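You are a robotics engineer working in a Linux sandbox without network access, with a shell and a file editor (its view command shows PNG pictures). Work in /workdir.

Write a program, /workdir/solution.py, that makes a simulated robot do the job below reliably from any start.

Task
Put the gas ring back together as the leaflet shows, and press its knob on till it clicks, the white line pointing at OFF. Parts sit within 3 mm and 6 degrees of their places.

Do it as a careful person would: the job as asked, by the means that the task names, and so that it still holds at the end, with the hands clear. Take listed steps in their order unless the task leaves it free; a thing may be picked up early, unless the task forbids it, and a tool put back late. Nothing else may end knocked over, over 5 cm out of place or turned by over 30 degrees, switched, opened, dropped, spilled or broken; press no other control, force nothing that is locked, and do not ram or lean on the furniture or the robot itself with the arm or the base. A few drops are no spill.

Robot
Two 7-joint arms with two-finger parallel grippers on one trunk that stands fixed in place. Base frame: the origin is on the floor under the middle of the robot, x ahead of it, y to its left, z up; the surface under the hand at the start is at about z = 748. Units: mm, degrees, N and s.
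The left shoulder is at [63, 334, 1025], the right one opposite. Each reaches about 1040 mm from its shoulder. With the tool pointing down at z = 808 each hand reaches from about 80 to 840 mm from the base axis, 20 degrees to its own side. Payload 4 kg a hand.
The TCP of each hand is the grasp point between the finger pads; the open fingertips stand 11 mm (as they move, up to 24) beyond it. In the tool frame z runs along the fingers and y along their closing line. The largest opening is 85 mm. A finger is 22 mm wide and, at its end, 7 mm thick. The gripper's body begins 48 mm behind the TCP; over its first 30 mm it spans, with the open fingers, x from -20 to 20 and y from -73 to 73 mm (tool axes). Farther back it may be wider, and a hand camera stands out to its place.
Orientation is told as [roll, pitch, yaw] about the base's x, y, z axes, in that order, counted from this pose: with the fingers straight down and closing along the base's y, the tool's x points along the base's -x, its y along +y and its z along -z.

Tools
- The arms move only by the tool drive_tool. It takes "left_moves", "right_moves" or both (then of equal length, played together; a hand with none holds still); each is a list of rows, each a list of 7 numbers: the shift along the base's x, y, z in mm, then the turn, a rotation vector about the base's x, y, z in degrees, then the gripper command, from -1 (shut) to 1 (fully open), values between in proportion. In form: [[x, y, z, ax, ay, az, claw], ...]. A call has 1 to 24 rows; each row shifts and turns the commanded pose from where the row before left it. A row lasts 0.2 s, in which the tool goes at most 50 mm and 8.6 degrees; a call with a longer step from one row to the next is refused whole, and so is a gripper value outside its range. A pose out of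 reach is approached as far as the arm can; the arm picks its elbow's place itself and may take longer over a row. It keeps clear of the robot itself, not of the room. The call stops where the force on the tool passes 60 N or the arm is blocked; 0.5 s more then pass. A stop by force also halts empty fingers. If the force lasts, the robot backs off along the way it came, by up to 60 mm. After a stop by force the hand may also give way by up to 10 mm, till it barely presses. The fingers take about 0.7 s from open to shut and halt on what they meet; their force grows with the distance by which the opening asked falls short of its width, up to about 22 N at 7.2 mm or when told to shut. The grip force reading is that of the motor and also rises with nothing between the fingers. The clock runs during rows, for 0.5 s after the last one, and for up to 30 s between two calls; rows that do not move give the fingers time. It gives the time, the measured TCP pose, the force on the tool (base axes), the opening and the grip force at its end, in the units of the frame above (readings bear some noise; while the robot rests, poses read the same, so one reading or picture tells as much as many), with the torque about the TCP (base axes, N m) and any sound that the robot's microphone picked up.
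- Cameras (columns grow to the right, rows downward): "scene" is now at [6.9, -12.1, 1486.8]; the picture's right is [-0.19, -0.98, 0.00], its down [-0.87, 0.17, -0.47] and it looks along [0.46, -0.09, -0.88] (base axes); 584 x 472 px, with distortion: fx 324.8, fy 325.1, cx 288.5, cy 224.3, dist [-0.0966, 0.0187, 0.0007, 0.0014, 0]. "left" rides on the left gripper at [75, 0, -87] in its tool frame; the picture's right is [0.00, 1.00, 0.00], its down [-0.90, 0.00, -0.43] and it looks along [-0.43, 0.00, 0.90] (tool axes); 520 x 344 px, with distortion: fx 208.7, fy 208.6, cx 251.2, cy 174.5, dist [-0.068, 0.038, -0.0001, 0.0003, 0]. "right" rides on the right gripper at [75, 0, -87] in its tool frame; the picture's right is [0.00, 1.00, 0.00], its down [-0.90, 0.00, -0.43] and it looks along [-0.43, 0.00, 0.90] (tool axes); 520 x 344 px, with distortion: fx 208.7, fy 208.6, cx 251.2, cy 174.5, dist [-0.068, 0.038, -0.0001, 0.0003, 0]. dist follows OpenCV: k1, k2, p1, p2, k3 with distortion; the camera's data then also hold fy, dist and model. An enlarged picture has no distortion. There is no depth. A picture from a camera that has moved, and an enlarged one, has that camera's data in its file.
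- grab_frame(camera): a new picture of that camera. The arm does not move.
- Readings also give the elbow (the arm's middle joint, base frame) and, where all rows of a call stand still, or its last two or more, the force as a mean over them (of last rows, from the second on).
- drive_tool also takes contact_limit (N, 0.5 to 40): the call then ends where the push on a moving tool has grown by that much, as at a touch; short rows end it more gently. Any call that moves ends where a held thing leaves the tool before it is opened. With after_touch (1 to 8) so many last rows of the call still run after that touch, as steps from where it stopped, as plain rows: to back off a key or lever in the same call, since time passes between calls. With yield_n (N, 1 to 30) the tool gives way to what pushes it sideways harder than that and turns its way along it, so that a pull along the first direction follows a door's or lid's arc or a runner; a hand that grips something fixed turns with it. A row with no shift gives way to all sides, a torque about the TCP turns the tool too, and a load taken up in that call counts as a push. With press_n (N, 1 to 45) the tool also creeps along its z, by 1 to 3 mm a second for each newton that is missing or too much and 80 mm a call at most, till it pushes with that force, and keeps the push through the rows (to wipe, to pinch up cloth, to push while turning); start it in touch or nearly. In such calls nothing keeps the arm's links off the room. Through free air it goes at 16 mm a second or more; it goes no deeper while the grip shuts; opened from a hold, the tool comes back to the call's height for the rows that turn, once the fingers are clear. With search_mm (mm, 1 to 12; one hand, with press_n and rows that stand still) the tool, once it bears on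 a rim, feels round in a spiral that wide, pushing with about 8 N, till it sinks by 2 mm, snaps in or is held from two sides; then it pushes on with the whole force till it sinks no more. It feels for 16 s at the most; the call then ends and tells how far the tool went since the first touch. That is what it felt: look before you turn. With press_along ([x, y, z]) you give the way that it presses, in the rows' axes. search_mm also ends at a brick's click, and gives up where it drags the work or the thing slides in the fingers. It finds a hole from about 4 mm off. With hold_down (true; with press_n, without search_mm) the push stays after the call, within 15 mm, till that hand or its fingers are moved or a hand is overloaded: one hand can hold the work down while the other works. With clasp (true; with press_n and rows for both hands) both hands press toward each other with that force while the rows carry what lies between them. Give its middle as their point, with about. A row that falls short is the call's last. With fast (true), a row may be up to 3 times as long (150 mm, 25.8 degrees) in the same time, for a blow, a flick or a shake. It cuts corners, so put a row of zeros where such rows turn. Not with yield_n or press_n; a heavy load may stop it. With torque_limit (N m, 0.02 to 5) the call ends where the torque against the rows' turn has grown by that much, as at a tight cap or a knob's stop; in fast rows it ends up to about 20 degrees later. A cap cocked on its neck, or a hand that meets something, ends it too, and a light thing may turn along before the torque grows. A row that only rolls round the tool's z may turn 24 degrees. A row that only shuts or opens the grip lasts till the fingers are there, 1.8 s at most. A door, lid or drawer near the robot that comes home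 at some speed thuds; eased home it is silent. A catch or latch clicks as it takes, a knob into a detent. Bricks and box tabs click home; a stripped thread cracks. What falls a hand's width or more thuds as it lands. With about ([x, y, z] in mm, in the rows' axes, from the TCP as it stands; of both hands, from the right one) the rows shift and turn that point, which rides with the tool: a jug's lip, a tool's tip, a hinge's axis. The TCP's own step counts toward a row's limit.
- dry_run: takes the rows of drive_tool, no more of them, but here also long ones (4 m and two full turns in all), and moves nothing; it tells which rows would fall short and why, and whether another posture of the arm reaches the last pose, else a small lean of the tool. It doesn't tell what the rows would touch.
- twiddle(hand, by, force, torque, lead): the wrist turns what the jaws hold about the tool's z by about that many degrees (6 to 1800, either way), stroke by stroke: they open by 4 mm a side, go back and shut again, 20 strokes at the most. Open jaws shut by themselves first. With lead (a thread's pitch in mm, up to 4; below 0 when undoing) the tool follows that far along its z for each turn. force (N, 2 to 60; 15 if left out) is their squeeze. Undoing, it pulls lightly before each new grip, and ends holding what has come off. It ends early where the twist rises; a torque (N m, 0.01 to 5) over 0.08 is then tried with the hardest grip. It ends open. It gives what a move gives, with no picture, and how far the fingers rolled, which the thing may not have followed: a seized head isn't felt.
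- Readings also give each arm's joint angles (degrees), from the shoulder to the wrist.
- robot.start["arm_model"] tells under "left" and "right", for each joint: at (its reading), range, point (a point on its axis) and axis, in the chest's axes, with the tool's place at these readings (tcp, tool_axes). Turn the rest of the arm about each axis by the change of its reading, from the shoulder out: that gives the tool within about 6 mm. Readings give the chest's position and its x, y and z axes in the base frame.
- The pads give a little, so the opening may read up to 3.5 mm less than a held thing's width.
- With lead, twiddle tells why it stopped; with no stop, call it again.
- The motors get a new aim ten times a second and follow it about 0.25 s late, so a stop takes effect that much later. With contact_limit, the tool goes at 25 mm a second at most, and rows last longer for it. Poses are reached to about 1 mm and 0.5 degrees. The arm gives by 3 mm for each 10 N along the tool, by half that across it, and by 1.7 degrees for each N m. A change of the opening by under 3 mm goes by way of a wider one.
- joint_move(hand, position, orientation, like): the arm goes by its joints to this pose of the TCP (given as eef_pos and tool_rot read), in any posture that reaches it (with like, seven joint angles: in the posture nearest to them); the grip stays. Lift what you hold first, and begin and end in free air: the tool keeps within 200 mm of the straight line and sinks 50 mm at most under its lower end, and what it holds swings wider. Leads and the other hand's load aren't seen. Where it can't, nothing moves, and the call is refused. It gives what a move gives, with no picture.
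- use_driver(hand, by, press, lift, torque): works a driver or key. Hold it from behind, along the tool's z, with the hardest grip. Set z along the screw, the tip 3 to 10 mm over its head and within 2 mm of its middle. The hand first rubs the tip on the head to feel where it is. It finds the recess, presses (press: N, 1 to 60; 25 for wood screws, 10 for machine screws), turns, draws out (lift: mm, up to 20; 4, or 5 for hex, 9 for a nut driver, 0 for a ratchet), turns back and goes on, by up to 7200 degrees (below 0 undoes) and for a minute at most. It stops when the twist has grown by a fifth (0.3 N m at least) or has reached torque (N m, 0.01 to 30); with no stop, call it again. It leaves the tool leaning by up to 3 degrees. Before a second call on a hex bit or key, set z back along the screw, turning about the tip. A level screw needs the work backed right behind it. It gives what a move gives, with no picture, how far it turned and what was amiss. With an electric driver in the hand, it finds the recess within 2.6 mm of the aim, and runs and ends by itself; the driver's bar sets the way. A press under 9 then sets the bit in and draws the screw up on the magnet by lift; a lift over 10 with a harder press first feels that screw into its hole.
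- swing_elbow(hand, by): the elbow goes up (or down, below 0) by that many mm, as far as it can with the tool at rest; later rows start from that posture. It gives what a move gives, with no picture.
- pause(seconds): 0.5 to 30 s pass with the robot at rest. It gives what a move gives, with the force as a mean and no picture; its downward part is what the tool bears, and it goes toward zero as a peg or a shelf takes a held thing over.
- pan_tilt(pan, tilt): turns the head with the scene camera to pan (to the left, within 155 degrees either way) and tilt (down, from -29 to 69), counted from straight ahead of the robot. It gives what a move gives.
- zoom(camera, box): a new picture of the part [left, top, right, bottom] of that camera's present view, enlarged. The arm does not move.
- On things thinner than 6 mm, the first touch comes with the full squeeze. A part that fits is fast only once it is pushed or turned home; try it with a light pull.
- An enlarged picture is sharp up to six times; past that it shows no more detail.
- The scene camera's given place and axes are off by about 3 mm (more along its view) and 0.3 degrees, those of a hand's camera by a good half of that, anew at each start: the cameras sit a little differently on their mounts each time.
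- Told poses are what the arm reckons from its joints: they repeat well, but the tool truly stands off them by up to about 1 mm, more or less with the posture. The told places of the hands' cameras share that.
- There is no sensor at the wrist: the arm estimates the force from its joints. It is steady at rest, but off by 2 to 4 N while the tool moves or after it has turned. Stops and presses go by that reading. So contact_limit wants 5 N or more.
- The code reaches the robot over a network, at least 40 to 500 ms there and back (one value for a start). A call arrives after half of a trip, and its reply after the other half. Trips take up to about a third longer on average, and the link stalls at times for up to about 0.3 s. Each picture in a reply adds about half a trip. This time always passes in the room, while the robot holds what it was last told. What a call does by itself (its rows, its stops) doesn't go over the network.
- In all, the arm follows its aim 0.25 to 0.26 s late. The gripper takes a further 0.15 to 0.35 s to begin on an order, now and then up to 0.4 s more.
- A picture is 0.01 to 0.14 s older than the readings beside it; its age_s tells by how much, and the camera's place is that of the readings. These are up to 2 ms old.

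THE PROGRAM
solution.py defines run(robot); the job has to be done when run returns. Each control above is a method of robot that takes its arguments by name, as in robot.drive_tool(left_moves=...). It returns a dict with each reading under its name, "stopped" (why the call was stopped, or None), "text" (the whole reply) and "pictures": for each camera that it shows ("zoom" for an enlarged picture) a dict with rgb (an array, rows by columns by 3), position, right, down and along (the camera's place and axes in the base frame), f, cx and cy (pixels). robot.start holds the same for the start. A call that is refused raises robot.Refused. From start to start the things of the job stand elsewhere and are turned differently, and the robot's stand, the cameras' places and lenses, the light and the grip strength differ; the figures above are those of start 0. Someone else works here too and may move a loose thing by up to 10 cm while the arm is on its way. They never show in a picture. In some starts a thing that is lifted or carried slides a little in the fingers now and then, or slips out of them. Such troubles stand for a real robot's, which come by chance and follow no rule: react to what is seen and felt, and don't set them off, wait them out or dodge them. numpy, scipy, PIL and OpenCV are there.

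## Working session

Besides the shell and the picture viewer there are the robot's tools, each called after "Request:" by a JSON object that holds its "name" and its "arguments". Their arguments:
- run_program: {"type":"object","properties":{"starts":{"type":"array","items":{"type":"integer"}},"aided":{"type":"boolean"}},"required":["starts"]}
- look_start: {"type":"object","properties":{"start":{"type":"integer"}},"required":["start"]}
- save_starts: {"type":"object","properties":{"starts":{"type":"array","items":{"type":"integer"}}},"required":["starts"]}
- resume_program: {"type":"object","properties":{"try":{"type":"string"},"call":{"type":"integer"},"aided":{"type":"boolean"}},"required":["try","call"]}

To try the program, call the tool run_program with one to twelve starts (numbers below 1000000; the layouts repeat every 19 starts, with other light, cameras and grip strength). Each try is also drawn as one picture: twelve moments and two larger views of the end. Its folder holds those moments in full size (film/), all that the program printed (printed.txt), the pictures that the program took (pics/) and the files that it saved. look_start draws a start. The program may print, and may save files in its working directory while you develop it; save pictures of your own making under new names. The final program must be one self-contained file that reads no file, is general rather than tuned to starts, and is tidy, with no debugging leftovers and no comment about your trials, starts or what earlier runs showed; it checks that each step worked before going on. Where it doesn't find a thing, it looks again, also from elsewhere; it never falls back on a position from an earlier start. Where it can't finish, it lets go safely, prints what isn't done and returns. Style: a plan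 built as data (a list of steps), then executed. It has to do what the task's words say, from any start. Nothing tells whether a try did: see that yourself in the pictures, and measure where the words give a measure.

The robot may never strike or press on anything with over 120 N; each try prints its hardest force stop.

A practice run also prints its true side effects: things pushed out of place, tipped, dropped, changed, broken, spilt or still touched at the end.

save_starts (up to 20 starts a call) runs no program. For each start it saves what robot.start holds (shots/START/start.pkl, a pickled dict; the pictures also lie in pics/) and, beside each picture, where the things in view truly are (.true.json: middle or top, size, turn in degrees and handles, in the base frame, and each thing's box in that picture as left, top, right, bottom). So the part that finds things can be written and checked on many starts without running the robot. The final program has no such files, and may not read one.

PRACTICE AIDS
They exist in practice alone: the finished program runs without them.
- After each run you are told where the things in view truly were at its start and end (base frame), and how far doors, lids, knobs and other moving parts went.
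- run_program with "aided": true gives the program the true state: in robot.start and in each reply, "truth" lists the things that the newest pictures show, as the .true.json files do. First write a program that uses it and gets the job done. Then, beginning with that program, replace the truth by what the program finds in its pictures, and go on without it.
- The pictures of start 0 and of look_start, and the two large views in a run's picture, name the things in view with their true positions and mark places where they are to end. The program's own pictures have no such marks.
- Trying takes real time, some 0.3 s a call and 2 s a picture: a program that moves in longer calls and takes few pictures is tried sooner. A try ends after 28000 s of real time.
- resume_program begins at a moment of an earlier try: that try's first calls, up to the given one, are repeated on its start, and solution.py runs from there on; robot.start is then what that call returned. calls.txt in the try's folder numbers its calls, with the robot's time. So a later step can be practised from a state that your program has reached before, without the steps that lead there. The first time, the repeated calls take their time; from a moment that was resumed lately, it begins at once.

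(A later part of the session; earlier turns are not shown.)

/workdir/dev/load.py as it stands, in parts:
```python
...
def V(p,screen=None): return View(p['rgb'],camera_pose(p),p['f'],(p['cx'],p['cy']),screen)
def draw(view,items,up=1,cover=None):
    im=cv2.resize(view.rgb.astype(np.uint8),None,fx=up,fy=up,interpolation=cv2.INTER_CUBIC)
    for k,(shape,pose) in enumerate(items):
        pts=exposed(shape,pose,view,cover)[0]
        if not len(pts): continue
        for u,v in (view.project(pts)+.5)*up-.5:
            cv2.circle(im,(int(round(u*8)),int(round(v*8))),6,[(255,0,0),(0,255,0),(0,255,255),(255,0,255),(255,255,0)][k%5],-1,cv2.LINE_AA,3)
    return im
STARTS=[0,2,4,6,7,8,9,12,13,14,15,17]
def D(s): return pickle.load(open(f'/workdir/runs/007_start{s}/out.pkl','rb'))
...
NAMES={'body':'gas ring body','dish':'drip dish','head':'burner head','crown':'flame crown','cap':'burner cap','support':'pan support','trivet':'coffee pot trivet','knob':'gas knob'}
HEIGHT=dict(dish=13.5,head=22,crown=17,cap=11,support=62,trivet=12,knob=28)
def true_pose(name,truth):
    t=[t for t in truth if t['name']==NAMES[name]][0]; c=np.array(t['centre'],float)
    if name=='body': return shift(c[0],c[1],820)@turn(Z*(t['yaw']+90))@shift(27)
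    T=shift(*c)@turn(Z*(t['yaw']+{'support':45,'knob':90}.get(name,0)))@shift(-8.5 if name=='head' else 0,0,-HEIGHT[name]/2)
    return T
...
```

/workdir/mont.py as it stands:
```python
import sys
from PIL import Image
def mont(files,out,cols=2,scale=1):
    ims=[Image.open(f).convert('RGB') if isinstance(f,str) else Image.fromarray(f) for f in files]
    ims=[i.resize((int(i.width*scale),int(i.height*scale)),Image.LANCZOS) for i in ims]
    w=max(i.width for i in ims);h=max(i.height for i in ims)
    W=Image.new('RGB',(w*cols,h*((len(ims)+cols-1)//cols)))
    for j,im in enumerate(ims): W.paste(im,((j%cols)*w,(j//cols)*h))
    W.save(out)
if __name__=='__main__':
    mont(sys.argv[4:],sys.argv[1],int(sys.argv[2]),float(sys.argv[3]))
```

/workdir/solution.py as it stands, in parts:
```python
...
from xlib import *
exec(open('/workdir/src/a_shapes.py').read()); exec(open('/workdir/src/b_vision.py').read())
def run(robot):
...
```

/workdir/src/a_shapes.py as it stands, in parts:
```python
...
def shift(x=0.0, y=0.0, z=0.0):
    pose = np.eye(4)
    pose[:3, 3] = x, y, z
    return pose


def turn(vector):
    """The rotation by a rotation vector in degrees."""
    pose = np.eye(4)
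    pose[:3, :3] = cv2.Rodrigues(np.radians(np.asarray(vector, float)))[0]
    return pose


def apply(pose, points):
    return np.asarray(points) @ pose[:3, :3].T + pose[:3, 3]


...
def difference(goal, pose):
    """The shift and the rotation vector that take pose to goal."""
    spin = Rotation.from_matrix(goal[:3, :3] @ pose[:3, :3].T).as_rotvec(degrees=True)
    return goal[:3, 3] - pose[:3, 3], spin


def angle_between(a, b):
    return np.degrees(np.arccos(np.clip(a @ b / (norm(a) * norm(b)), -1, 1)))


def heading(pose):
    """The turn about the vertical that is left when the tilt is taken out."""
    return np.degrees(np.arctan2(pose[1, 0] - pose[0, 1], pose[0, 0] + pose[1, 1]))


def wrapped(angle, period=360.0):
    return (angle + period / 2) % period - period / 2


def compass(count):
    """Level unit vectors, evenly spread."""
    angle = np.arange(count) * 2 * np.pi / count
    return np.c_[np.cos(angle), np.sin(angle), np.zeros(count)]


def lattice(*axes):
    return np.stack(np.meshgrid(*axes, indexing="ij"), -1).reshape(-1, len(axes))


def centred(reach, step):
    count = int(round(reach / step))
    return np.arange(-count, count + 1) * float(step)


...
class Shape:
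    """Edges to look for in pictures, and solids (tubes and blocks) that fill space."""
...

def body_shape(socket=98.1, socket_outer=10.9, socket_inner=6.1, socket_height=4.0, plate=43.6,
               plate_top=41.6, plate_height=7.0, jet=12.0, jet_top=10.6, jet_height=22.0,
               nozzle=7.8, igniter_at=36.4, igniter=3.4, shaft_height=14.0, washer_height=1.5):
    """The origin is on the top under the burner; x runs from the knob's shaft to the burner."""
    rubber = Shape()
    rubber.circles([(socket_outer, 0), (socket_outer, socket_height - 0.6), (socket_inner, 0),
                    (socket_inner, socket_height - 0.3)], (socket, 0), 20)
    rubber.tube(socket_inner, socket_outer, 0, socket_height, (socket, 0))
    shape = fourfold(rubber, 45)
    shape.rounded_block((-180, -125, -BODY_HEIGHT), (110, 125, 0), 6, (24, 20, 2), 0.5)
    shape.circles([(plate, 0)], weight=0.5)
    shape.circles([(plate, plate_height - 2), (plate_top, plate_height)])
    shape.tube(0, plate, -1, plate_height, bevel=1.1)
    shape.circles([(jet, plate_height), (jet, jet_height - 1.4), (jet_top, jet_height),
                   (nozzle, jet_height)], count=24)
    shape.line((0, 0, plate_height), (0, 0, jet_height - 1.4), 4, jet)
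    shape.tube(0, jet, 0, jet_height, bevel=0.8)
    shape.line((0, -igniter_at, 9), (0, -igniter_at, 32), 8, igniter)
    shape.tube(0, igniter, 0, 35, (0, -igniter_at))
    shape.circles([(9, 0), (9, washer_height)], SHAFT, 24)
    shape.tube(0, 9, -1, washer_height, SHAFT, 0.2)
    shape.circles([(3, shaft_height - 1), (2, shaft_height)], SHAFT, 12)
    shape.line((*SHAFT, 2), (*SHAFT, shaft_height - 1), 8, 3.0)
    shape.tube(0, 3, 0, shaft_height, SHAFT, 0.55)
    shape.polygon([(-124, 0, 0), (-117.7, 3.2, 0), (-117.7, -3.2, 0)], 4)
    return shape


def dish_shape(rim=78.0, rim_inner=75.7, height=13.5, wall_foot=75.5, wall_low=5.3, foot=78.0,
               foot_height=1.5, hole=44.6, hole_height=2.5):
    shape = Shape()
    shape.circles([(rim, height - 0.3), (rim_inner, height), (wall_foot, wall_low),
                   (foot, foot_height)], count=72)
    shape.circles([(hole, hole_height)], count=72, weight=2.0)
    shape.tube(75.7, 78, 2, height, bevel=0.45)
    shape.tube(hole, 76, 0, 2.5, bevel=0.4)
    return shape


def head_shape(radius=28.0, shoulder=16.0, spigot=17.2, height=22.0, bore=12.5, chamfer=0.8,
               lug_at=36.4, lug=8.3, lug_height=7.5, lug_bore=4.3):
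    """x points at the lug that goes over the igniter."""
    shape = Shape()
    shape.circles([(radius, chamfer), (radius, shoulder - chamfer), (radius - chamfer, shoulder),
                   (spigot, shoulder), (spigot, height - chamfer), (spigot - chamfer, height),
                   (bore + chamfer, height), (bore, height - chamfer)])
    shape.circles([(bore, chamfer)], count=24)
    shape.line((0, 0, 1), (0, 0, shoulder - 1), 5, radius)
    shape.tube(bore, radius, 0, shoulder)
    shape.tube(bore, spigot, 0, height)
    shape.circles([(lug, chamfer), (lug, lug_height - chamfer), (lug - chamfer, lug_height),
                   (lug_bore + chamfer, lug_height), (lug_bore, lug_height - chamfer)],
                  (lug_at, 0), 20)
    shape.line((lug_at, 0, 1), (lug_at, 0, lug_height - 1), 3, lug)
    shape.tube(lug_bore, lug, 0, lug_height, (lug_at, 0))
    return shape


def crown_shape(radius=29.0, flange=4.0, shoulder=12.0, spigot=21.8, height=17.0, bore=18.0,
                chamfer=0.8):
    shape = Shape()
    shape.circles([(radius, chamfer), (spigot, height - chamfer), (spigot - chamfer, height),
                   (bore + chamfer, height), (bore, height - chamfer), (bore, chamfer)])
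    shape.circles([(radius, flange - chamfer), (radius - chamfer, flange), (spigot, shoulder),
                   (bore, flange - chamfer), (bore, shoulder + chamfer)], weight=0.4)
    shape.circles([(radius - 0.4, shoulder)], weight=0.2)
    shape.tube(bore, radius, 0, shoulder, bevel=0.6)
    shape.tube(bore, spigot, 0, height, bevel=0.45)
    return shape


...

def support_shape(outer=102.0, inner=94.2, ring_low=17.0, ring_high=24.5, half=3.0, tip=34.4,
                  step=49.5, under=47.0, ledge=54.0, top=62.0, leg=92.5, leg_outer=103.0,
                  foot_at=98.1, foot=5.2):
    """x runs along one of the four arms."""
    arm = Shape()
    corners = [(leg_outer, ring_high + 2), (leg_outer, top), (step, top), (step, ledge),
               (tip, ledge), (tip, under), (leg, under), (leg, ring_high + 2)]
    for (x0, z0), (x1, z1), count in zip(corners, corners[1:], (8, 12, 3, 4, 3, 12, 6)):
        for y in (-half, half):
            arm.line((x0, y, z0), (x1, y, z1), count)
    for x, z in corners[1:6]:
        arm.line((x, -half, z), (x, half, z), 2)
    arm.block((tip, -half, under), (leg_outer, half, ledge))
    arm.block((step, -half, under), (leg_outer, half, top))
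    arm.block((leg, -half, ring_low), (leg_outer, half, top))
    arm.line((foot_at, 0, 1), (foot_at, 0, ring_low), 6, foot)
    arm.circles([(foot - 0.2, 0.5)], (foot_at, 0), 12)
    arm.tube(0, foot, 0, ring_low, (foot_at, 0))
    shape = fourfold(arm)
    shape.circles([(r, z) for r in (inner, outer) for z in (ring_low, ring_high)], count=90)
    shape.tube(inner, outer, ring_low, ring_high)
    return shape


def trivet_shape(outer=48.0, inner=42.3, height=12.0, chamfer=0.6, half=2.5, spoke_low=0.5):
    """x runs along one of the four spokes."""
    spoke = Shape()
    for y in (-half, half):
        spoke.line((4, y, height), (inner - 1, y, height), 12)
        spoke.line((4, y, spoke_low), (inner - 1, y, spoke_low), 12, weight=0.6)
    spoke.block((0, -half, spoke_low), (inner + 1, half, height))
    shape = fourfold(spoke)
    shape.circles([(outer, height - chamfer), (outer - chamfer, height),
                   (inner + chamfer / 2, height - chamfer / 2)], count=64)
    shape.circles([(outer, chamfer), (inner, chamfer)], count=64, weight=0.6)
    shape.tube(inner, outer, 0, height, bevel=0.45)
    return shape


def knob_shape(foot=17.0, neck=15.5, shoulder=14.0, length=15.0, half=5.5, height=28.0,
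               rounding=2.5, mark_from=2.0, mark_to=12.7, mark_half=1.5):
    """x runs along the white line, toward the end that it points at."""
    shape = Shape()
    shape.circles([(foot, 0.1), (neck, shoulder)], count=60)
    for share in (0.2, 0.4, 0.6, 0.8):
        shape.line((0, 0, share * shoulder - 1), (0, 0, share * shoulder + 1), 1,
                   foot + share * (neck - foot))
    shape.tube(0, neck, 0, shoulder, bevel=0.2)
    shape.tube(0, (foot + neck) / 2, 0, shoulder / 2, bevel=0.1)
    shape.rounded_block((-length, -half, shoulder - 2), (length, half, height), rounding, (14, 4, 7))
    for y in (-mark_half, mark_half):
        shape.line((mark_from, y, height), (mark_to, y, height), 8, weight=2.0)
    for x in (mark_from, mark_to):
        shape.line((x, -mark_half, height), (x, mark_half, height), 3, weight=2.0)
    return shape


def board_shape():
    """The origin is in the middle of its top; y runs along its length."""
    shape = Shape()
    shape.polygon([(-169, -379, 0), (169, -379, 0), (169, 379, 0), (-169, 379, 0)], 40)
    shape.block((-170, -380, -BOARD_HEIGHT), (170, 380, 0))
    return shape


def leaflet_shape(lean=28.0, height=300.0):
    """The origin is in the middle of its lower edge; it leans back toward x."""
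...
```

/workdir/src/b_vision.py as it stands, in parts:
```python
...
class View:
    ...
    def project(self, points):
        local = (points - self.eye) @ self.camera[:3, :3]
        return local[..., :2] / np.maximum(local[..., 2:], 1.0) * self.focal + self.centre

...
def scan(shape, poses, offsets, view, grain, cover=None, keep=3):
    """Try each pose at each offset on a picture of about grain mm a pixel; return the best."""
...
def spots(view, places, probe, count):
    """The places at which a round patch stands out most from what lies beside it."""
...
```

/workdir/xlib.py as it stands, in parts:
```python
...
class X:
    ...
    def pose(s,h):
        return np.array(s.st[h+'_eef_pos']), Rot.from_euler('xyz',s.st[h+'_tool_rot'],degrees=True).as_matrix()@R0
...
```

```bash
cd /workdir; python - <<'EOF'
s=open('src/a_shapes.py').read()
for a,b in [('height=13.5, wall_foot=75.5, wall_low=5.3','height=13.4, wall_foot=75.4, wall_low=4.4'),
 ('radius=29.0, flange=4.0','radius=29.1, flange=5.0'),
 ('bore=12.5, chamfer=0.8','bore=12.6, chamfer=0.8'),('lug=8.3, lug_height=7.5, lug_bore=4.3','lug=8.5, lug_height=8.0, lug_bore=4.45'),
 ('chamfer=0.6, half=2.5, spoke_low=0.5','chamfer=0.8, half=2.4, spoke_low=1.0'),
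 ('length=15.0, half=5.5, height=28.0','length=14.9, half=5.4, height=28.2'),('rounding=2.5, mark_from=2.0, mark_to=12.7, mark_half=1.5','rounding=3.0, mark_from=1.9, mark_to=12.6, mark_half=1.4'),
 ('outer=102.0, inner=94.2, ring_low=17.0, ring_high=24.5, half=3.0, tip=34.4','outer=101.8, inner=94.3, ring_low=17.4, ring_high=26.6, half=3.1, tip=34.1'),
 ('step=49.5','step=49.7'),('leg_outer=103.0','leg_outer=102.7'),('foot=5.2','foot=5.4'),
 ('socket_outer=10.9, socket_inner=6.1','socket_outer=11.0, socket_inner=6.3'),('nozzle=7.8','nozzle=7.9')]:
    assert a in s,a
    s=s.replace(a,b)
open('src/a_shapes.py','w').write(s)
EOF
cat > dev/t9.py <<'EOF'
exec(open('/workdir/dev/load.py').read())
BODY=body_shape(); ims=[]
for s in STARTS:
    d=D(s); v=V(d['wide2']); T=true_pose('body',d['truth']); t0=time.time()
    sp=spots(v,lattice(np.arange(200,900,4.),centred(500,4),[820.]),((0,1),[(9,26,14),(11,34,14)]),4)
    res=[]
    for sc,p in sp:
        for P in scan(BODY,[shift(*p)@turn(Z*a) for a in range(0,360,3)],lattice(centred(6,3),centred(6,3),[0]),v,3.5,keep=2):
            r=fit(BODY,P,[v],reach=4,slack=(10,10,2,.2,.2,5)); res.append((r.match,r.pose))
    res.sort(key=lambda r:-r[0]); B=res[0][1]
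    print(s,[(round(a,2),round(norm(p-T[:3,3]))) for a,p in sp],[round(r[0],2) for r in res],*difference(B,T),round(time.time()-t0,2))
    cover=Shape((BODY,B)); t0=time.time()
    P=scan(board_shape(),[shift(*B[:2,3],760)@turn(Z*a) for a in centred(15,1)],lattice(centred(150,6),centred(150,6),[0]),v,5,cover,1)[0]
    rb=fit(board_shape(),P,[v],cover,reach=5,slack=(10,10,1,.1,.1,5))
    print('   board',apply(inv(B@shift(-27)),rb.pose[:3,3]),heading(rb.pose).round(1),heading(B).round(1),round(rb.match,2),round(time.time()-t0,2))
    tl=[t for t in json.load(open(f'shots/{s}/pics/000_scene.true.json'))['things'] if 'leaflet' in t['name']]
    t0=time.time(); sh=leaflet_shape()
    P=scan(sh,[shift(B[0,3]+200,B[1,3],748)@turn(Z*a) for a in centred(20,2)],lattice(centred(150,8),centred(200,8),[0]),v,8,cover,1)[0]
    rl=fit(sh,P,[v],cover,reach=12,slack=(20,20,1,.1,10,5))
    print('   leaflet',rl.pose[:3,3],difference(rl.pose,turn(Z*heading(rl.pose)))[1],heading(rl.pose).round(1),round(rl.match,2),round(time.time()-t0,2),[(t['centre'],t['size'],t['yaw']) for t in tl])
    ims.append(draw(v,[(BODY,B),(board_shape(),rb.pose),(sh,rl.pose)],2)[150:800,100:1100])
mont(ims[:6],'pics/a.png',2,1)
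EOF
python dev/t9.py
```

```text
0 [(np.float64(0.76), 2), (np.float64(0.6), 380), (np.float64(0.52), 480), (np.float64(0.43), 122)] [np.float64(0.69), np.float64(0.69), np.float64(0.19), np.float64(0.18), np.float64(0.15), np.float64(0.15), np.float64(0.14), np.float64(0.13)] [ 3.67 -2.1   0.94] [ 0.01 -0.07 -0.48] 0.58
   board [ -4.36   1.04 -59.61] 1.5 1.5 0.69 0.15
   leaflet [ 618.59 -100.98  750.05] [-0.02  0.23 -0.  ] -3.1 0.71 0.08 [([707.0, -104.0, 881.0], [420.0, 193.0, 265.0], -93.0)]
2 [(np.float64(0.7), 9), (np.float64(0.57), 125), (np.float64(0.55), 374), (np.float64(0.51), 118)] [np.float64(0.69), np.float64(0.69), np.float64(0.17), np.float64(0.16), np.float64(0.15), np.float64(0.14), np.float64(0.13), np.float64(0.13)] [ 1.9   7.78 -0.05] [ 0.05 -0.06 -0.27] 0.57
   board [ -3.31   1.8  -60.64] 0.7 0.7 0.65 0.15
   leaflet [745.48  64.58 748.82] [ 0.01  0.21 -0.  ] -2.7 0.91 0.07 []
4 [(np.float64(0.71), 5), (np.float64(0.64), 396), (np.float64(0.49), 558), (np.float64(0.45), 288)] [np.float64(0.7), np.float64(0.61), np.float64(0.18), np.float64(0.17), np.float64(0.15), np.float64(0.14), np.float64(0.11), np.float64(0.11)] [-0.72  2.38 -2.41] [0.04 0.1  0.14] 0.57
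   board [-22.95  14.14 -59.19] -0.7 177.1 0.58 0.14
   leaflet [789.43 -13.13 748.27] [0.03 1.92 0.  ] -11.6 0.85 0.07 []
6 [(np.float64(0.72), 9), (np.float64(0.68), 428), (np.float64(0.5), 260), (np.float64(0.45), 608)] [np.float64(0.68), np.float64(0.6), np.float64(0.15), np.float64(0.14), np.float64(0.13), np.float64(0.12), np.float64(0.09), np.float64(0.08)] [ 2.46 -8.35 -1.86] [-0.05  0.03  0.06] 0.55
   board [ -3.34  -2.09 -60.21] 0.1 0.1 0.67 0.15
   leaflet [736.21  89.24 748.47] [-0.02  1.05 -0.  ] 9.4 0.93 0.08 []
7 [(np.float64(0.7), 424), (np.float64(0.66), 1), (np.float64(0.44), 569), (np.float64(0.44), 413)] [np.float64(0.63), np.float64(0.55), np.float64(0.16), np.float64(0.15), np.float64(0.14), np.float64(0.14), np.float64(0.09), np.float64(0.09)] [2.98 0.02 0.2 ] [ 0.01 -0.07  0.05] 0.55
   board [ -3.82   0.25 -60.52] 0.1 0.0 0.76 0.14
   leaflet [833.52  -2.4  748.78] [ 0.01 -0.75 -0.  ] 2.4 0.88 0.08 []
8 [(np.float64(0.75), 7), (np.float64(0.64), 411), (np.float64(0.46), 243), (np.float64(0.45), 140)] [np.float64(0.68), np.float64(0.61), np.float64(0.16), np.float64(0.15), np.float64(0.15), np.float64(0.15), np.float64(0.15), np.float64(0.14)] [7.94 0.12 0.35] [-0.   -0.12 -0.26] 0.57
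   board [ -4.56   0.26 -60.51] -0.0 -0.3 0.82 0.13
   leaflet [835.39 -19.71 748.81] [-0.01 -1.06 -0.  ] 6.0 0.85 0.08 []
9 [(np.float64(0.82), 4), (np.float64(0.6), 306), (np.float64(0.52), 112), (np.float64(0.48), 114)] [np.float64(0.72), np.float64(0.72), np.float64(0.23), np.float64(0.19), np.float64(0.19), np.float64(0.18), np.float64(0.16), np.float64(0.14)] [2.71 1.45 0.19] [ 0.   -0.07  0.5 ] 0.56
   board [ -4.94  -0.18 -60.17] 1.6 1.5 0.75 0.13
   leaflet [845.72  74.61 748.94] [ 0.01 -0.44  0.  ] -8.7 0.87 0.08 []
12 [(np.float64(0.62), 339), (np.float64(0.59), 442), (np.float64(0.57), 6), (np.float64(0.57), 396)] [np.float64(0.68), np.float64(0.59), np.float64(0.21), np.float64(0.19), np.float64(0.17), np.float64(0.16), np.float64(0.15), np.float64(0.12)] [4.4  0.51 0.41] [ 0.01 -0.1  -0.46] 0.56
   board [ -2.52   0.28 -60.2 ] -0.6 -0.5 0.61 0.15
   leaflet [593.57 144.31 749.42] [-0.    1.52  0.  ] -0.4 0.68 0.08 [([681.0, 144.0, 881.0], [420.0, 193.0, 265.0], -91.0)]
13 [(np.float64(0.86), 2), (np.float64(0.57), 338), (np.float64(0.49), 585), (np.float64(0.48), 241)] [np.float64(0.66), np.float64(0.66), np.float64(0.17), np.float64(0.16), np.float64(0.16), np.float64(0.16), np.float64(0.08), np.float64(0.07)] [2.99 3.11 1.09] [ 0.02 -0.09  0.42] 0.55
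   board [ 29.81  11.38 -61.77] -0.2 -3.6 0.75 0.15
   leaflet [795.32 210.45 749.24] [ 0.03 -0.17  0.  ] -10.4 0.83 0.07 []
14 [(np.float64(0.6), 411), (np.float64(0.58), 2), (np.float64(0.56), 401), (np.float64(0.51), 402)] [np.float64(0.68), np.float64(0.68), np.float64(0.15), np.float64(0.15), np.float64(0.13), np.float64(0.13), np.float64(0.12), np.float64(0.12)] [0.   1.04 0.47] [ 0.04 -0.08 -0.29] 0.54
   board [ -4.76   0.96 -58.98] 0.6 0.7 0.77 0.15
   leaflet [682.95 -17.43 749.77] [-0.02 -0.3  -0.  ] 8.6 0.65 0.08 [([772.0, -5.0, 881.0], [420.0, 193.0, 265.0], -81.0)]
15 [(np.float64(0.67), 7), (np.float64(0.64), 387), (np.float64(0.6), 385), (np.float64(0.41), 157)] [np.float64(0.7), np.float64(0.62), np.float64(0.16), np.float64(0.16), np.float64(0.15), np.float64(0.15), np.float64(0.14), np.float64(0.11)] [-1.94  6.79  0.21] [ 0.06 -0.04  0.28] 0.55
   board [ -3.69   1.5  -60.3 ] -0.7 -0.7 0.83 0.14
   leaflet [662.54 -90.52 749.51] [-0.01  0.81 -0.  ] 0.1 0.84 0.07 [([757.0, -99.0, 881.0], [420.0, 193.0, 265.0], -90.0)]
17 [(np.float64(0.82), 6), (np.float64(0.6), 387), (np.float64(0.5), 238), (np.float64(0.45), 625)] [np.float64(0.64), np.float64(0.63), np.float64(0.14), np.float64(0.14), np.float64(0.14), np.float64(0.14), np.float64(0.09), np.float64(0.08)] [1.57 6.4  1.53] [ 0.05 -0.11 -0.38] 0.54
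   board [ -6.63   0.91 -59.55] 0.7 0.6 0.72 0.13
   leaflet [788.78  45.22 749.8 ] [-0.   -1.85  0.  ] -0.5 0.71 0.08 []
```

View /workdir/pics/a.png

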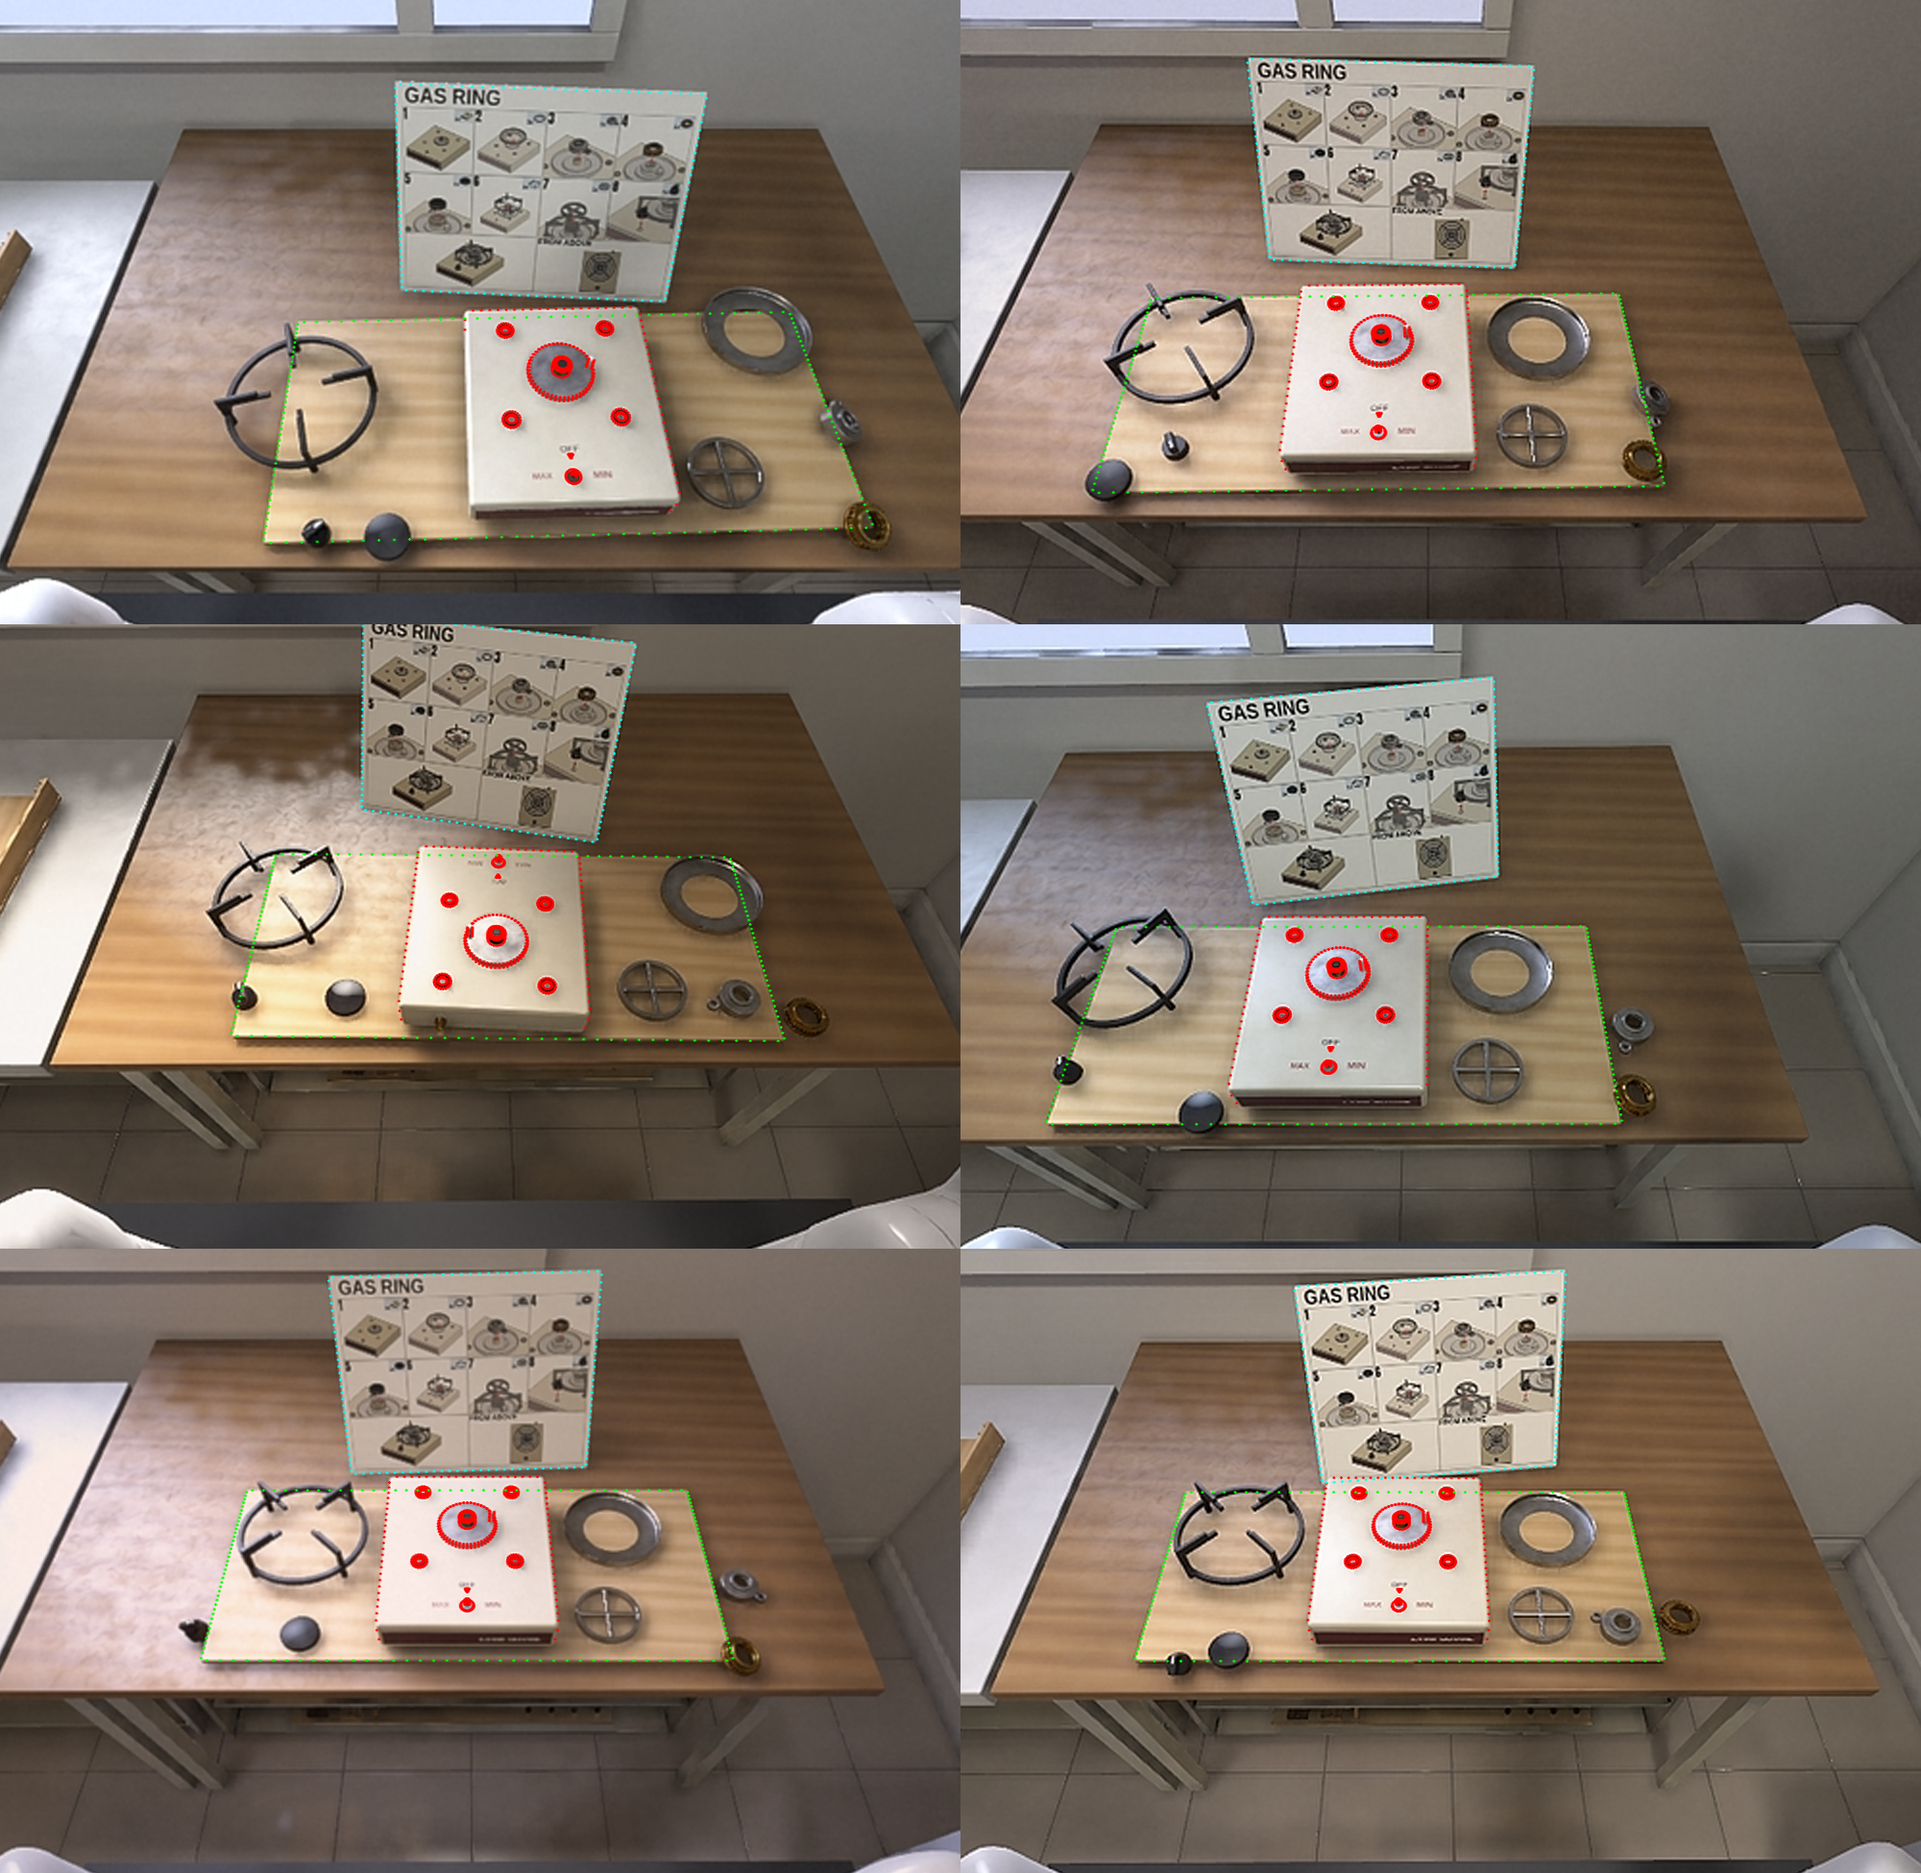

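```bash
cd /workdir; cat > dev/t10.py <<'EOF'
exec(open('/workdir/dev/load.py').read())
GREY,DARK,BRASS=(-.5,-1),(-1,-.3),(0,1)
def tilts(*angles): return [turn(Z*0)]+[turn(w*a) for a in angles for w in compass(int(a/3)+3)]
P=dict(dish=((GREY,[(60,95,4),(60,28,2)]),tilts(6),[0]),
 support=((DARK,[(98,116,22),(98,80,22)]),tilts(4),range(0,90,5)),
 trivet=((GREY,[(45,60,9),(45,30,9)]),tilts(8),range(0,90,8)),
 crown=((BRASS,[(24,42,12)]),tilts(12,24),[0]),
 head=((GREY,[(22,46,14)]),tilts(12,24),range(0,360,20)),
 cap=((DARK,[(10,40,8),(22,40,8)]),tilts(10,20),[0]),
 knob=((DARK,[(11,30,12)]),tilts(17,34),range(0,360,20)))
for name,(probe,tl,yaws) in P.items():
  sh=globals()[name+'_shape'](); print(name,len(sh.edges),len(tl)*len(yaws))
  for s in STARTS:
    d=D(s); vs=[V(p) for p in d['tiles']]; T=true_pose(name,d['truth']); tt=[t for t in d['truth'] if t['name']==NAMES[name]][0]; t0=time.time()
    places=lattice(np.arange(150,850,5.),centred(650,5),[757.])
    c=sorted([(a,tuple(p),k) for k,v in enumerate(vs) for a,p in spots(v,places,probe,4)],reverse=True); cc=[]
    for a,p,k in c:
        if all(norm(np.subtract(p,q))>24 for _,q,_ in cc): cc.append((a,p,k))
    t1=time.time(); res=[]
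    for a,p,k in cc[:4]:
        v=min(vs,key=lambda v:abs(v.project(np.array(p))/v.size-.5).max()); h=HEIGHT[name]/2
        ps=scan(sh,[shift(*p)@shift(z=h)@t@turn(Z*y)@shift(z=-h) for t in tl for y in yaws],lattice(centred(8,2),centred(8,2),[0]),v,2,keep=3)
        r=max((fit(sh,q,[v],reach=2,slack=(10,10,3,10,10,10)) for q in ps),key=lambda r:r.match); res.append((round(float(a),2),round(float(r.match),2),round(norm(r.pose[:2,3]-T[:2,3])),r))
    r=max(res,key=lambda r:r[1])[3]
    cen=apply(r.pose,[8.5 if name=='head' else 0,0,h])
    print('  ',s,[x[:3] for x in res],cen-tt['centre'],'tilt',tt['tilt'],round(angle_between(r.pose[:3,2],Z)),'yaw',round(wrapped(heading(r.pose)-heading(T),{'support':90,'trivet':90,'head':360,'knob':360}.get(name,1))),round(t1-t0,1),round(time.time()-t1,1))
EOF
python dev/t10.py
```

```text
dish 360 6
   0 [(0.96, 0.69, 6), (0.55, 0.14, 689), (0.5, 0.16, 628), (0.44, 0.15, 648)] [ 4.93 -4.28 -2.38] tilt 0 0 yaw 0 0.1 0.3
   2 [(0.99, 0.7, 8), (0.45, 0.12, 604), (0.45, 0.19, 499), (0.44, 0.19, 577)] [ 1.95  7.6  -5.38] tilt 0 1 yaw 0 0.1 0.2
   4 [(0.96, 0.68, 3), (0.5, 0.22, 710), (0.41, 0.17, 663), (0.39, 0.22, 664)] [ 0.82  2.75 -7.34] tilt 0 1 yaw 0 0.1 0.2
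   6 [(0.98, 0.64, 11), (0.53, 0.21, 557), (0.46, 0.2, 553), (0.4, 0.13, 583)] [ 4.57 -9.95 -5.66] tilt 0 0 yaw 0 0.1 0.2
   7 [(0.97, 0.68, 6), (0.56, 0.19, 512), (0.47, 0.13, 500), (0.45, 0.17, 527)] [ 5.65 -1.18 -4.81] tilt 0 1 yaw 0 0.1 0.2
   8 [(1.0, 0.69, 11), (0.58, 0.2, 506), (0.54, 0.13, 593), (0.49, 0.14, 515)] [10.79 -1.33 -4.87] tilt 0 0 yaw 0 0.1 0.2
   9 [(0.97, 0.63, 5), (0.54, 0.2, 562), (0.47, 0.17, 611), (0.47, 0.16, 556)] [ 5.13 -0.38 -4.48] tilt 0 0 yaw 0 0.1 0.2
   12 [(0.96, 0.71, 5), (0.45, 0.17, 578), (0.44, 0.19, 647), (0.43, 0.1, 609)] [ 4.98 -1.98 -5.14] tilt 0 1 yaw 0 0.1 0.2
   13 [(0.99, 0.7, 5), (0.59, 0.19, 559), (0.46, 0.08, 553), (0.42, 0.15, 572)] [ 4.31  2.78 -4.49] tilt 0 0 yaw 0 0.1 0.2
   14 [(0.98, 0.59, 2), (0.61, 0.19, 590), (0.58, 0.19, 578), (0.49, 0.22, 572)] [ 1.2  -1.06 -3.81] tilt 0 0 yaw 0 0.1 0.2
   15 [(1.0, 0.67, 6), (0.52, 0.18, 515), (0.51, 0.14, 512), (0.41, 0.16, 447)] [-0.94  6.26 -4.26] tilt 0 1 yaw 0 0.1 0.2
   17 [(0.97, 0.6, 5), (0.56, 0.22, 541), (0.45, 0.13, 536), (0.41, 0.14, 475)] [ 1.16  4.74 -3.19] tilt 0 1 yaw 0 0.1 0.2
support 856 90
   0 [(0.87, 0.76, 3), (0.43, 0.11, 191), (0.43, 0.09, 190), (0.43, 0.07, 66)] [ 1.94 -1.57  0.11] tilt 0 0 yaw 0 0.1 0.5
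   2 [(0.95, 0.8, 9), (0.44, 0.12, 543), (0.42, 0.14, 457), (0.42, 0.1, 405)] [ 2.6   8.2  -0.88] tilt 0 0 yaw 0 0.1 0.5
   4 [(0.79, 0.74, 3), (0.41, 0.07, 157), (0.41, 0.08, 349), (0.4, 0.07, 214)] [-2.1   1.91 -3.38] tilt 5 5 yaw 1 0.1 0.5
   6 [(0.67, 0.77, 13), (0.48, 0.08, 161), (0.42, 0.17, 411), (0.4, 0.06, 169)] [ 0.89 -9.38 -6.97] tilt 5 6 yaw 0 0.1 0.5
   7 [(0.96, 0.77, 2), (0.52, 0.2, 16), (0.43, 0.11, 175), (0.38, 0.09, 191)] [ 2.14  0.04 -1.2 ] tilt 0 0 yaw 0 0.1 0.5
   8 [(0.96, 0.79, 7), (0.42, 0.26, 22), (0.39, 0.07, 211), (0.38, 0.1, 412)] [ 6.58  0.16 -0.  ] tilt 0 0 yaw 0 0.1 0.5
   9 [(0.97, 0.74, 2), (0.52, 0.15, 185), (0.41, 0.12, 344), (0.4, 0.11, 648)] [ 0.73  1.75 -1.4 ] tilt 0 0 yaw 0 0.1 0.5
   12 [(0.96, 0.78, 7), (0.51, 0.11, 176), (0.48, 0.21, 23), (0.42, 0.13, 149)] [ 6.78  1.11 -0.59] tilt 0 0 yaw 0 0.1 0.5
   13 [(0.91, 0.8, 6), (0.41, 0.11, 182), (0.41, 0.1, 328), (0.37, 0.07, 274)] [ 4.27  3.72 -0.81] tilt 0 0 yaw 0 0.1 0.5
   14 [(0.91, 0.75, 3), (0.45, 0.09, 185), (0.42, 0.09, 445), (0.4, 0.08, 153)] [-2.25  0.6   3.21] tilt 5 5 yaw 0 0.1 0.5
   15 [(0.97, 0.77, 9), (0.49, 0.08, 188), (0.44, 0.1, 157), (0.43, 0.15, 100)] [-4.24  7.61 -0.02] tilt 0 0 yaw 0 0.1 0.5
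   17 [(0.96, 0.73, 8), (0.54, 0.18, 28), (0.51, 0.07, 214), (0.45, 0.08, 353)] [-0.23  8.03  3.3 ] tilt 0 1 yaw 0 0.1 0.5
trivet 512 72
   0 [(0.7, 0.59, 5), (0.47, 0.18, 608), (0.43, 0.08, 853), (0.42, 0.16, 513)] [ 2.91 -4.08 -1.94] tilt 0 1 yaw 0 0.1 0.4
   2 [(0.7, 0.64, 7), (0.45, 0.18, 498), (0.43, 0.21, 549), (0.42, 0.21, 490)] [ 2.24  6.86 -3.84] tilt 0 1 yaw 0 0.1 0.4
   4 [(0.72, 0.59, 2), (0.39, 0.23, 587), (0.39, 0.17, 615), (0.38, 0.12, 581)] [-0.23  1.61 -3.87] tilt 0 0 yaw 1 0.1 0.4
   6 [(0.77, 0.56, 9), (0.45, 0.21, 575), (0.44, 0.23, 520), (0.42, 0.18, 529)] [ 0.5  -9.02 -2.72] tilt 0 9 yaw 1 0.1 0.4
   7 [(0.68, 0.5, 1), (0.5, 0.17, 513), (0.46, 0.18, 473), (0.39, 0.19, 454)] [ 0.57  0.73 -1.78] tilt 0 7 yaw -1 0.1 0.4
   8 [(0.68, 0.53, 5), (0.54, 0.2, 523), (0.48, 0.19, 475), (0.37, 0.21, 464)] [ 3.91 -0.21 -0.13] tilt 0 7 yaw 4 0.1 0.4
   9 [(0.5, 0.2, 741), (0.48, 0.18, 735), (0.39, 0.15, 248), (0.38, 0.13, 591)] [ 63.43 738.99   2.1 ] tilt 8 12 yaw -24 0.1 0.4
   12 [(0.62, 0.66, 3), (0.4, 0.18, 494), (0.35, 0.18, 621), (0.35, 0.4, 302)] [ 2.62  0.6  -2.07] tilt 0 1 yaw -1 0.1 0.4
   13 [(0.78, 0.59, 4), (0.53, 0.18, 546), (0.48, 0.2, 500), (0.46, 0.18, 526)] [ 0.65  3.58 -2.73] tilt 0 8 yaw 0 0.1 0.4
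   14 [(0.75, 0.54, 1), (0.5, 0.21, 592), (0.42, 0.2, 549), (0.41, 0.21, 547)] [-0.78 -0.64 -1.14] tilt 0 0 yaw -1 0.1 0.4
   15 [(0.77, 0.61, 5), (0.49, 0.17, 531), (0.49, 0.17, 576), (0.43, 0.16, 518)] [-1.14  5.28 -1.88] tilt 0 1 yaw 0 0.1 0.4
   17 [(0.74, 0.57, 6), (0.46, 0.16, 589), (0.45, 0.19, 552), (0.38, 0.21, 525)] [-1.61  5.92  0.32] tilt 0 1 yaw 0 0.1 0.4
crown 576 19
   0 [(0.95, 0.64, 6), (0.46, 0.15, 1024), (0.45, 0.33, 317), (0.45, 0.19, 635)] [ 2.98 -4.15 -1.9 ] tilt 20 18 yaw 0 0.1 0.3
   2 [(0.98, 0.59, 8), (0.47, 0.21, 235), (0.45, 0.12, 253), (0.4, 0.14, 260)] [ 1.08  7.66 -4.26] tilt 0 2 yaw 0 0.1 0.3
   4 [(0.87, 0.62, 11), (0.55, 0.16, 251), (0.52, 0.16, 197), (0.49, 0.14, 172)] [-4.6   9.58  5.86] tilt 0 2 yaw 0 0.1 0.2
   6 [(0.9, 0.64, 7), (0.52, 0.19, 249), (0.45, 0.24, 270), (0.44, 0.12, 278)] [ 1.52 -8.54  1.12] tilt 13 13 yaw 0 0.1 0.3
   7 [(0.9, 0.63, 5), (0.47, 0.22, 40), (0.43, 0.12, 161), (0.39, 0.21, 36)] [2.29 1.27 0.83] tilt 16 17 yaw 0 0.1 0.2
   8 [(0.9, 0.67, 4), (0.5, 0.21, 241), (0.46, 0.12, 248), (0.43, 0.14, 270)] [3.12 3.26 7.17] tilt 0 2 yaw 0 0.1 0.3
   9 [(1.0, 0.61, 4), (0.48, 0.2, 247), (0.46, 0.31, 243), (0.45, 0.21, 51)] [ 3.92  0.33 -4.16] tilt 0 1 yaw 0 0.1 0.3
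   12 [(0.84, 0.65, 5), (0.51, 0.17, 50), (0.47, 0.13, 258), (0.44, 0.11, 187)] [ 2.11  0.97 -2.02] tilt 20 20 yaw 0 0.1 0.2
   13 [(1.0, 0.64, 4), (0.51, 0.2, 211), (0.47, 0.19, 433), (0.47, 0.18, 407)] [ 3.2   3.33 -4.46] tilt 0 2 yaw 0 0.1 0.2
   14 [(0.93, 0.66, 2), (0.52, 0.18, 262), (0.48, 0.3, 33), (0.44, 0.62, 978)] [-1.46 -1.7  -0.79] tilt 19 19 yaw 0 0.1 0.3
   15 [(0.88, 0.6, 9), (0.47, 0.11, 155), (0.44, 0.18, 399), (0.43, 0.33, 39)] [-0.3   5.71 -2.06] tilt 22 22 yaw 0 0.1 0.2
   17 [(0.92, 0.65, 12), (0.52, 0.19, 206), (0.47, 0.15, 314), (0.46, 0.12, 135)] [-6.95  9.39  7.78] tilt 0 2 yaw 0 0.1 0.3
head 516 342
   0 [(0.98, 0.24, 623), (0.83, 0.57, 3), (0.67, 0.26, 229), (0.66, 0.38, 217)] [-0.33 -8.87 -3.14] tilt 26 26 yaw -41 0.1 0.9
   2 [(1.0, 0.25, 764), (0.8, 0.57, 14), (0.64, 0.28, 660), (0.64, 0.27, 773)] [14.21  4.04 -4.72] tilt 24 25 yaw 125 0.1 0.9
   4 [(1.0, 0.35, 556), (0.98, 0.62, 2), (0.69, 0.29, 142), (0.67, 0.29, 676)] [ 0.6   2.61 -4.24] tilt 0 1 yaw 0 0.1 1.0
   6 [(0.99, 0.26, 603), (0.9, 0.69, 7), (0.69, 0.39, 588), (0.68, 0.3, 806)] [-1.69 -6.17  6.82] tilt 0 1 yaw 0 0.1 0.9
   7 [(1.0, 0.32, 665), (0.91, 0.61, 5), (0.73, 0.23, 655), (0.66, 0.2, 815)] [-2.73  4.57  6.68] tilt 0 0 yaw 0 0.1 0.9
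   8 [(1.0, 0.68, 10), (1.0, 0.29, 568), (0.67, 0.35, 235), (0.65, 0.24, 598)] [ 9.29 -1.58 -3.29] tilt 0 1 yaw 1 0.1 0.9
   9 [(1.0, 0.22, 526), (1.0, 0.63, 3), (0.7, 0.3, 655), (0.66, 0.46, 786)] [ 3.54 -0.17 -2.7 ] tilt 0 2 yaw -2 0.1 0.9
   12 [(0.99, 0.27, 605), (0.96, 0.64, 5), (0.66, 0.25, 212), (0.64, 0.25, 799)] [-2.21  4.18  6.59] tilt 0 1 yaw -1 0.1 1.0
   13 [(1.0, 0.3, 650), (0.94, 0.66, 8), (0.69, 0.23, 262), (0.68, 0.25, 197)] [-4.6   6.83  6.55] tilt 0 1 yaw 0 0.1 1.0
   14 [(1.0, 0.33, 584), (0.91, 0.56, 9), (0.67, 0.22, 173), (0.66, 0.3, 831)] [  0.17 -11.33  -0.87] tilt 12 19 yaw -141 0.1 0.9
   15 [(1.0, 0.23, 818), (0.91, 0.59, 15), (0.71, 0.22, 186), (0.71, 0.22, 229)] [ 1.84 -2.87 -0.21] tilt 14 15 yaw -135 0.1 0.9
   17 [(1.0, 0.24, 623), (0.9, 0.59, 11), (0.66, 0.27, 626), (0.64, 0.25, 140)] [ 6.14 -6.75 -4.51] tilt 19 22 yaw -151 0.1 1.0
cap 184 16
   0 [(0.96, 0.55, 546), (0.93, 0.54, 479), (0.88, 0.78, 3), (0.81, 0.37, 527)] [ 2.47 -1.64 -1.28] tilt 0 4 yaw 0 0.1 0.2
   2 [(0.91, 0.86, 10), (0.79, 0.25, 74), (0.78, 0.43, 744), (0.75, 0.24, 200)] [ 3.23  9.58 -3.13] tilt 0 0 yaw 0 0.1 0.2
   4 [(0.97, 0.75, 1), (0.87, 0.64, 557), (0.83, 0.26, 152), (0.78, 0.74, 643)] [-1.02  0.92 -6.42] tilt 0 11 yaw 0 0.1 0.2
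   6 [(0.89, 0.42, 14), (0.86, 0.51, 585), (0.85, 0.24, 197), (0.79, 0.29, 279)] [  22.37 -584.45   -3.38] tilt 0 10 yaw 0 0.1 0.2
   7 [(1.0, 0.9, 3), (0.86, 0.49, 629), (0.83, 0.26, 144), (0.81, 0.31, 158)] [ 3.19  0.43 -3.83] tilt 0 1 yaw 0 0.1 0.2
   8 [(0.95, 0.69, 8), (0.85, 0.58, 574), (0.84, 0.38, 68), (0.8, 0.24, 151)] [ 7.08 -0.46 -4.74] tilt 0 10 yaw 0 0.1 0.2
   9 [(0.94, 0.82, 3), (0.84, 0.67, 539), (0.81, 0.3, 317), (0.79, 0.35, 123)] [ 2.53  1.09 -3.92] tilt 0 2 yaw 0 0.1 0.2
   12 [(0.97, 0.88, 9), (0.95, 0.65, 446), (0.92, 0.48, 558), (0.89, 0.55, 415)] [ 6.04  2.69 -6.  ] tilt 0 25 yaw 0 0.1 0.2
   13 [(0.94, 0.73, 554), (0.94, 0.93, 7), (0.79, 0.34, 110), (0.79, 0.21, 135)] [ 4.71  4.7  -2.7 ] tilt 0 0 yaw 0 0.1 0.2
   14 [(0.96, 0.75, 3), (0.88, 0.55, 310), (0.83, 0.24, 164), (0.83, 0.53, 583)] [ 0.31  2.15 -4.94] tilt 0 11 yaw 0 0.1 0.2
   15 [(0.99, 0.73, 7), (0.95, 0.54, 639), (0.93, 0.55, 502), (0.82, 0.51, 765)] [-6.72  4.06  1.48] tilt 16 8 yaw 0 0.1 0.2
   17 [(0.98, 0.86, 9), (0.91, 0.31, 113), (0.78, 0.61, 612), (0.74, 0.21, 286)] [ 1.62  9.11 -2.79] tilt 0 1 yaw 0 0.1 0.2
knob 210 414
   0 [(1.0, 0.34, 497), (1.0, 0.29, 424), (1.0, 0.6, 3), (1.0, 0.32, 389)] [ 1.98 -1.24 -2.92] tilt 0 4 yaw -166 0.1 1.1
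   2 [(1.0, 0.3, 219), (1.0, 0.31, 358), (1.0, 0.47, 10), (0.99, 0.32, 427)] [-4.05  3.2  -1.52] tilt 0 40 yaw 172 0.1 1.1
   4 [(1.0, 0.31, 331), (1.0, 0.46, 7), (1.0, 0.32, 462), (0.98, 0.34, 158)] [-10.52  -4.89  -2.65] tilt 0 20 yaw -13 0.1 1.1
   6 [(1.0, 0.53, 13), (0.98, 0.4, 452), (0.96, 0.31, 307), (0.94, 0.33, 379)] [ -6.35 -19.83  -2.36] tilt 0 43 yaw -5 0.1 1.0
   7 [(1.0, 0.59, 440), (1.0, 0.61, 564), (1.0, 0.35, 489), (1.0, 0.56, 5)] [ 282.6  -475.91    1.73] tilt 22 52 yaw 62 0.1 1.0
   8 [(1.0, 0.36, 293), (1.0, 0.52, 12), (0.98, 0.34, 430), (0.93, 0.39, 371)] [ 3.1  -4.21  1.77] tilt 34 39 yaw 168 0.1 1.1
   9 [(1.0, 0.3, 493), (1.0, 0.35, 370), (1.0, 0.36, 402), (1.0, 0.38, 266)] [ 149.06 -225.27   -4.6 ] tilt 0 22 yaw -43 0.1 1.0
   12 [(1.0, 0.5, 7), (0.99, 0.45, 520), (0.98, 0.32, 487), (0.97, 0.32, 381)] [ 2.31 -4.63 -1.16] tilt 0 38 yaw 178 0.1 1.0
   13 [(1.0, 0.38, 400), (1.0, 0.38, 3), (0.99, 0.35, 476), (0.96, 0.34, 370)] [ 124.47 -385.17   -4.46] tilt 0 22 yaw 172 0.1 1.1
   14 [(1.0, 0.27, 362), (1.0, 0.44, 7), (0.96, 0.38, 328), (0.95, 0.25, 134)] [-7.67 -2.65 -1.27] tilt 0 11 yaw -19 0.1 1.1
   15 [(1.0, 0.35, 379), (1.0, 0.37, 479), (1.0, 0.51, 5), (0.99, 0.28, 413)] [-4.88  5.35  2.8 ] tilt 29 26 yaw 173 0.1 1.1
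   17 [(1.0, 0.35, 371), (1.0, 0.46, 11), (0.96, 0.33, 471), (0.95, 0.3, 269)] [-5.29  4.79 -1.14] tilt 0 39 yaw -1 0.1 1.1
```

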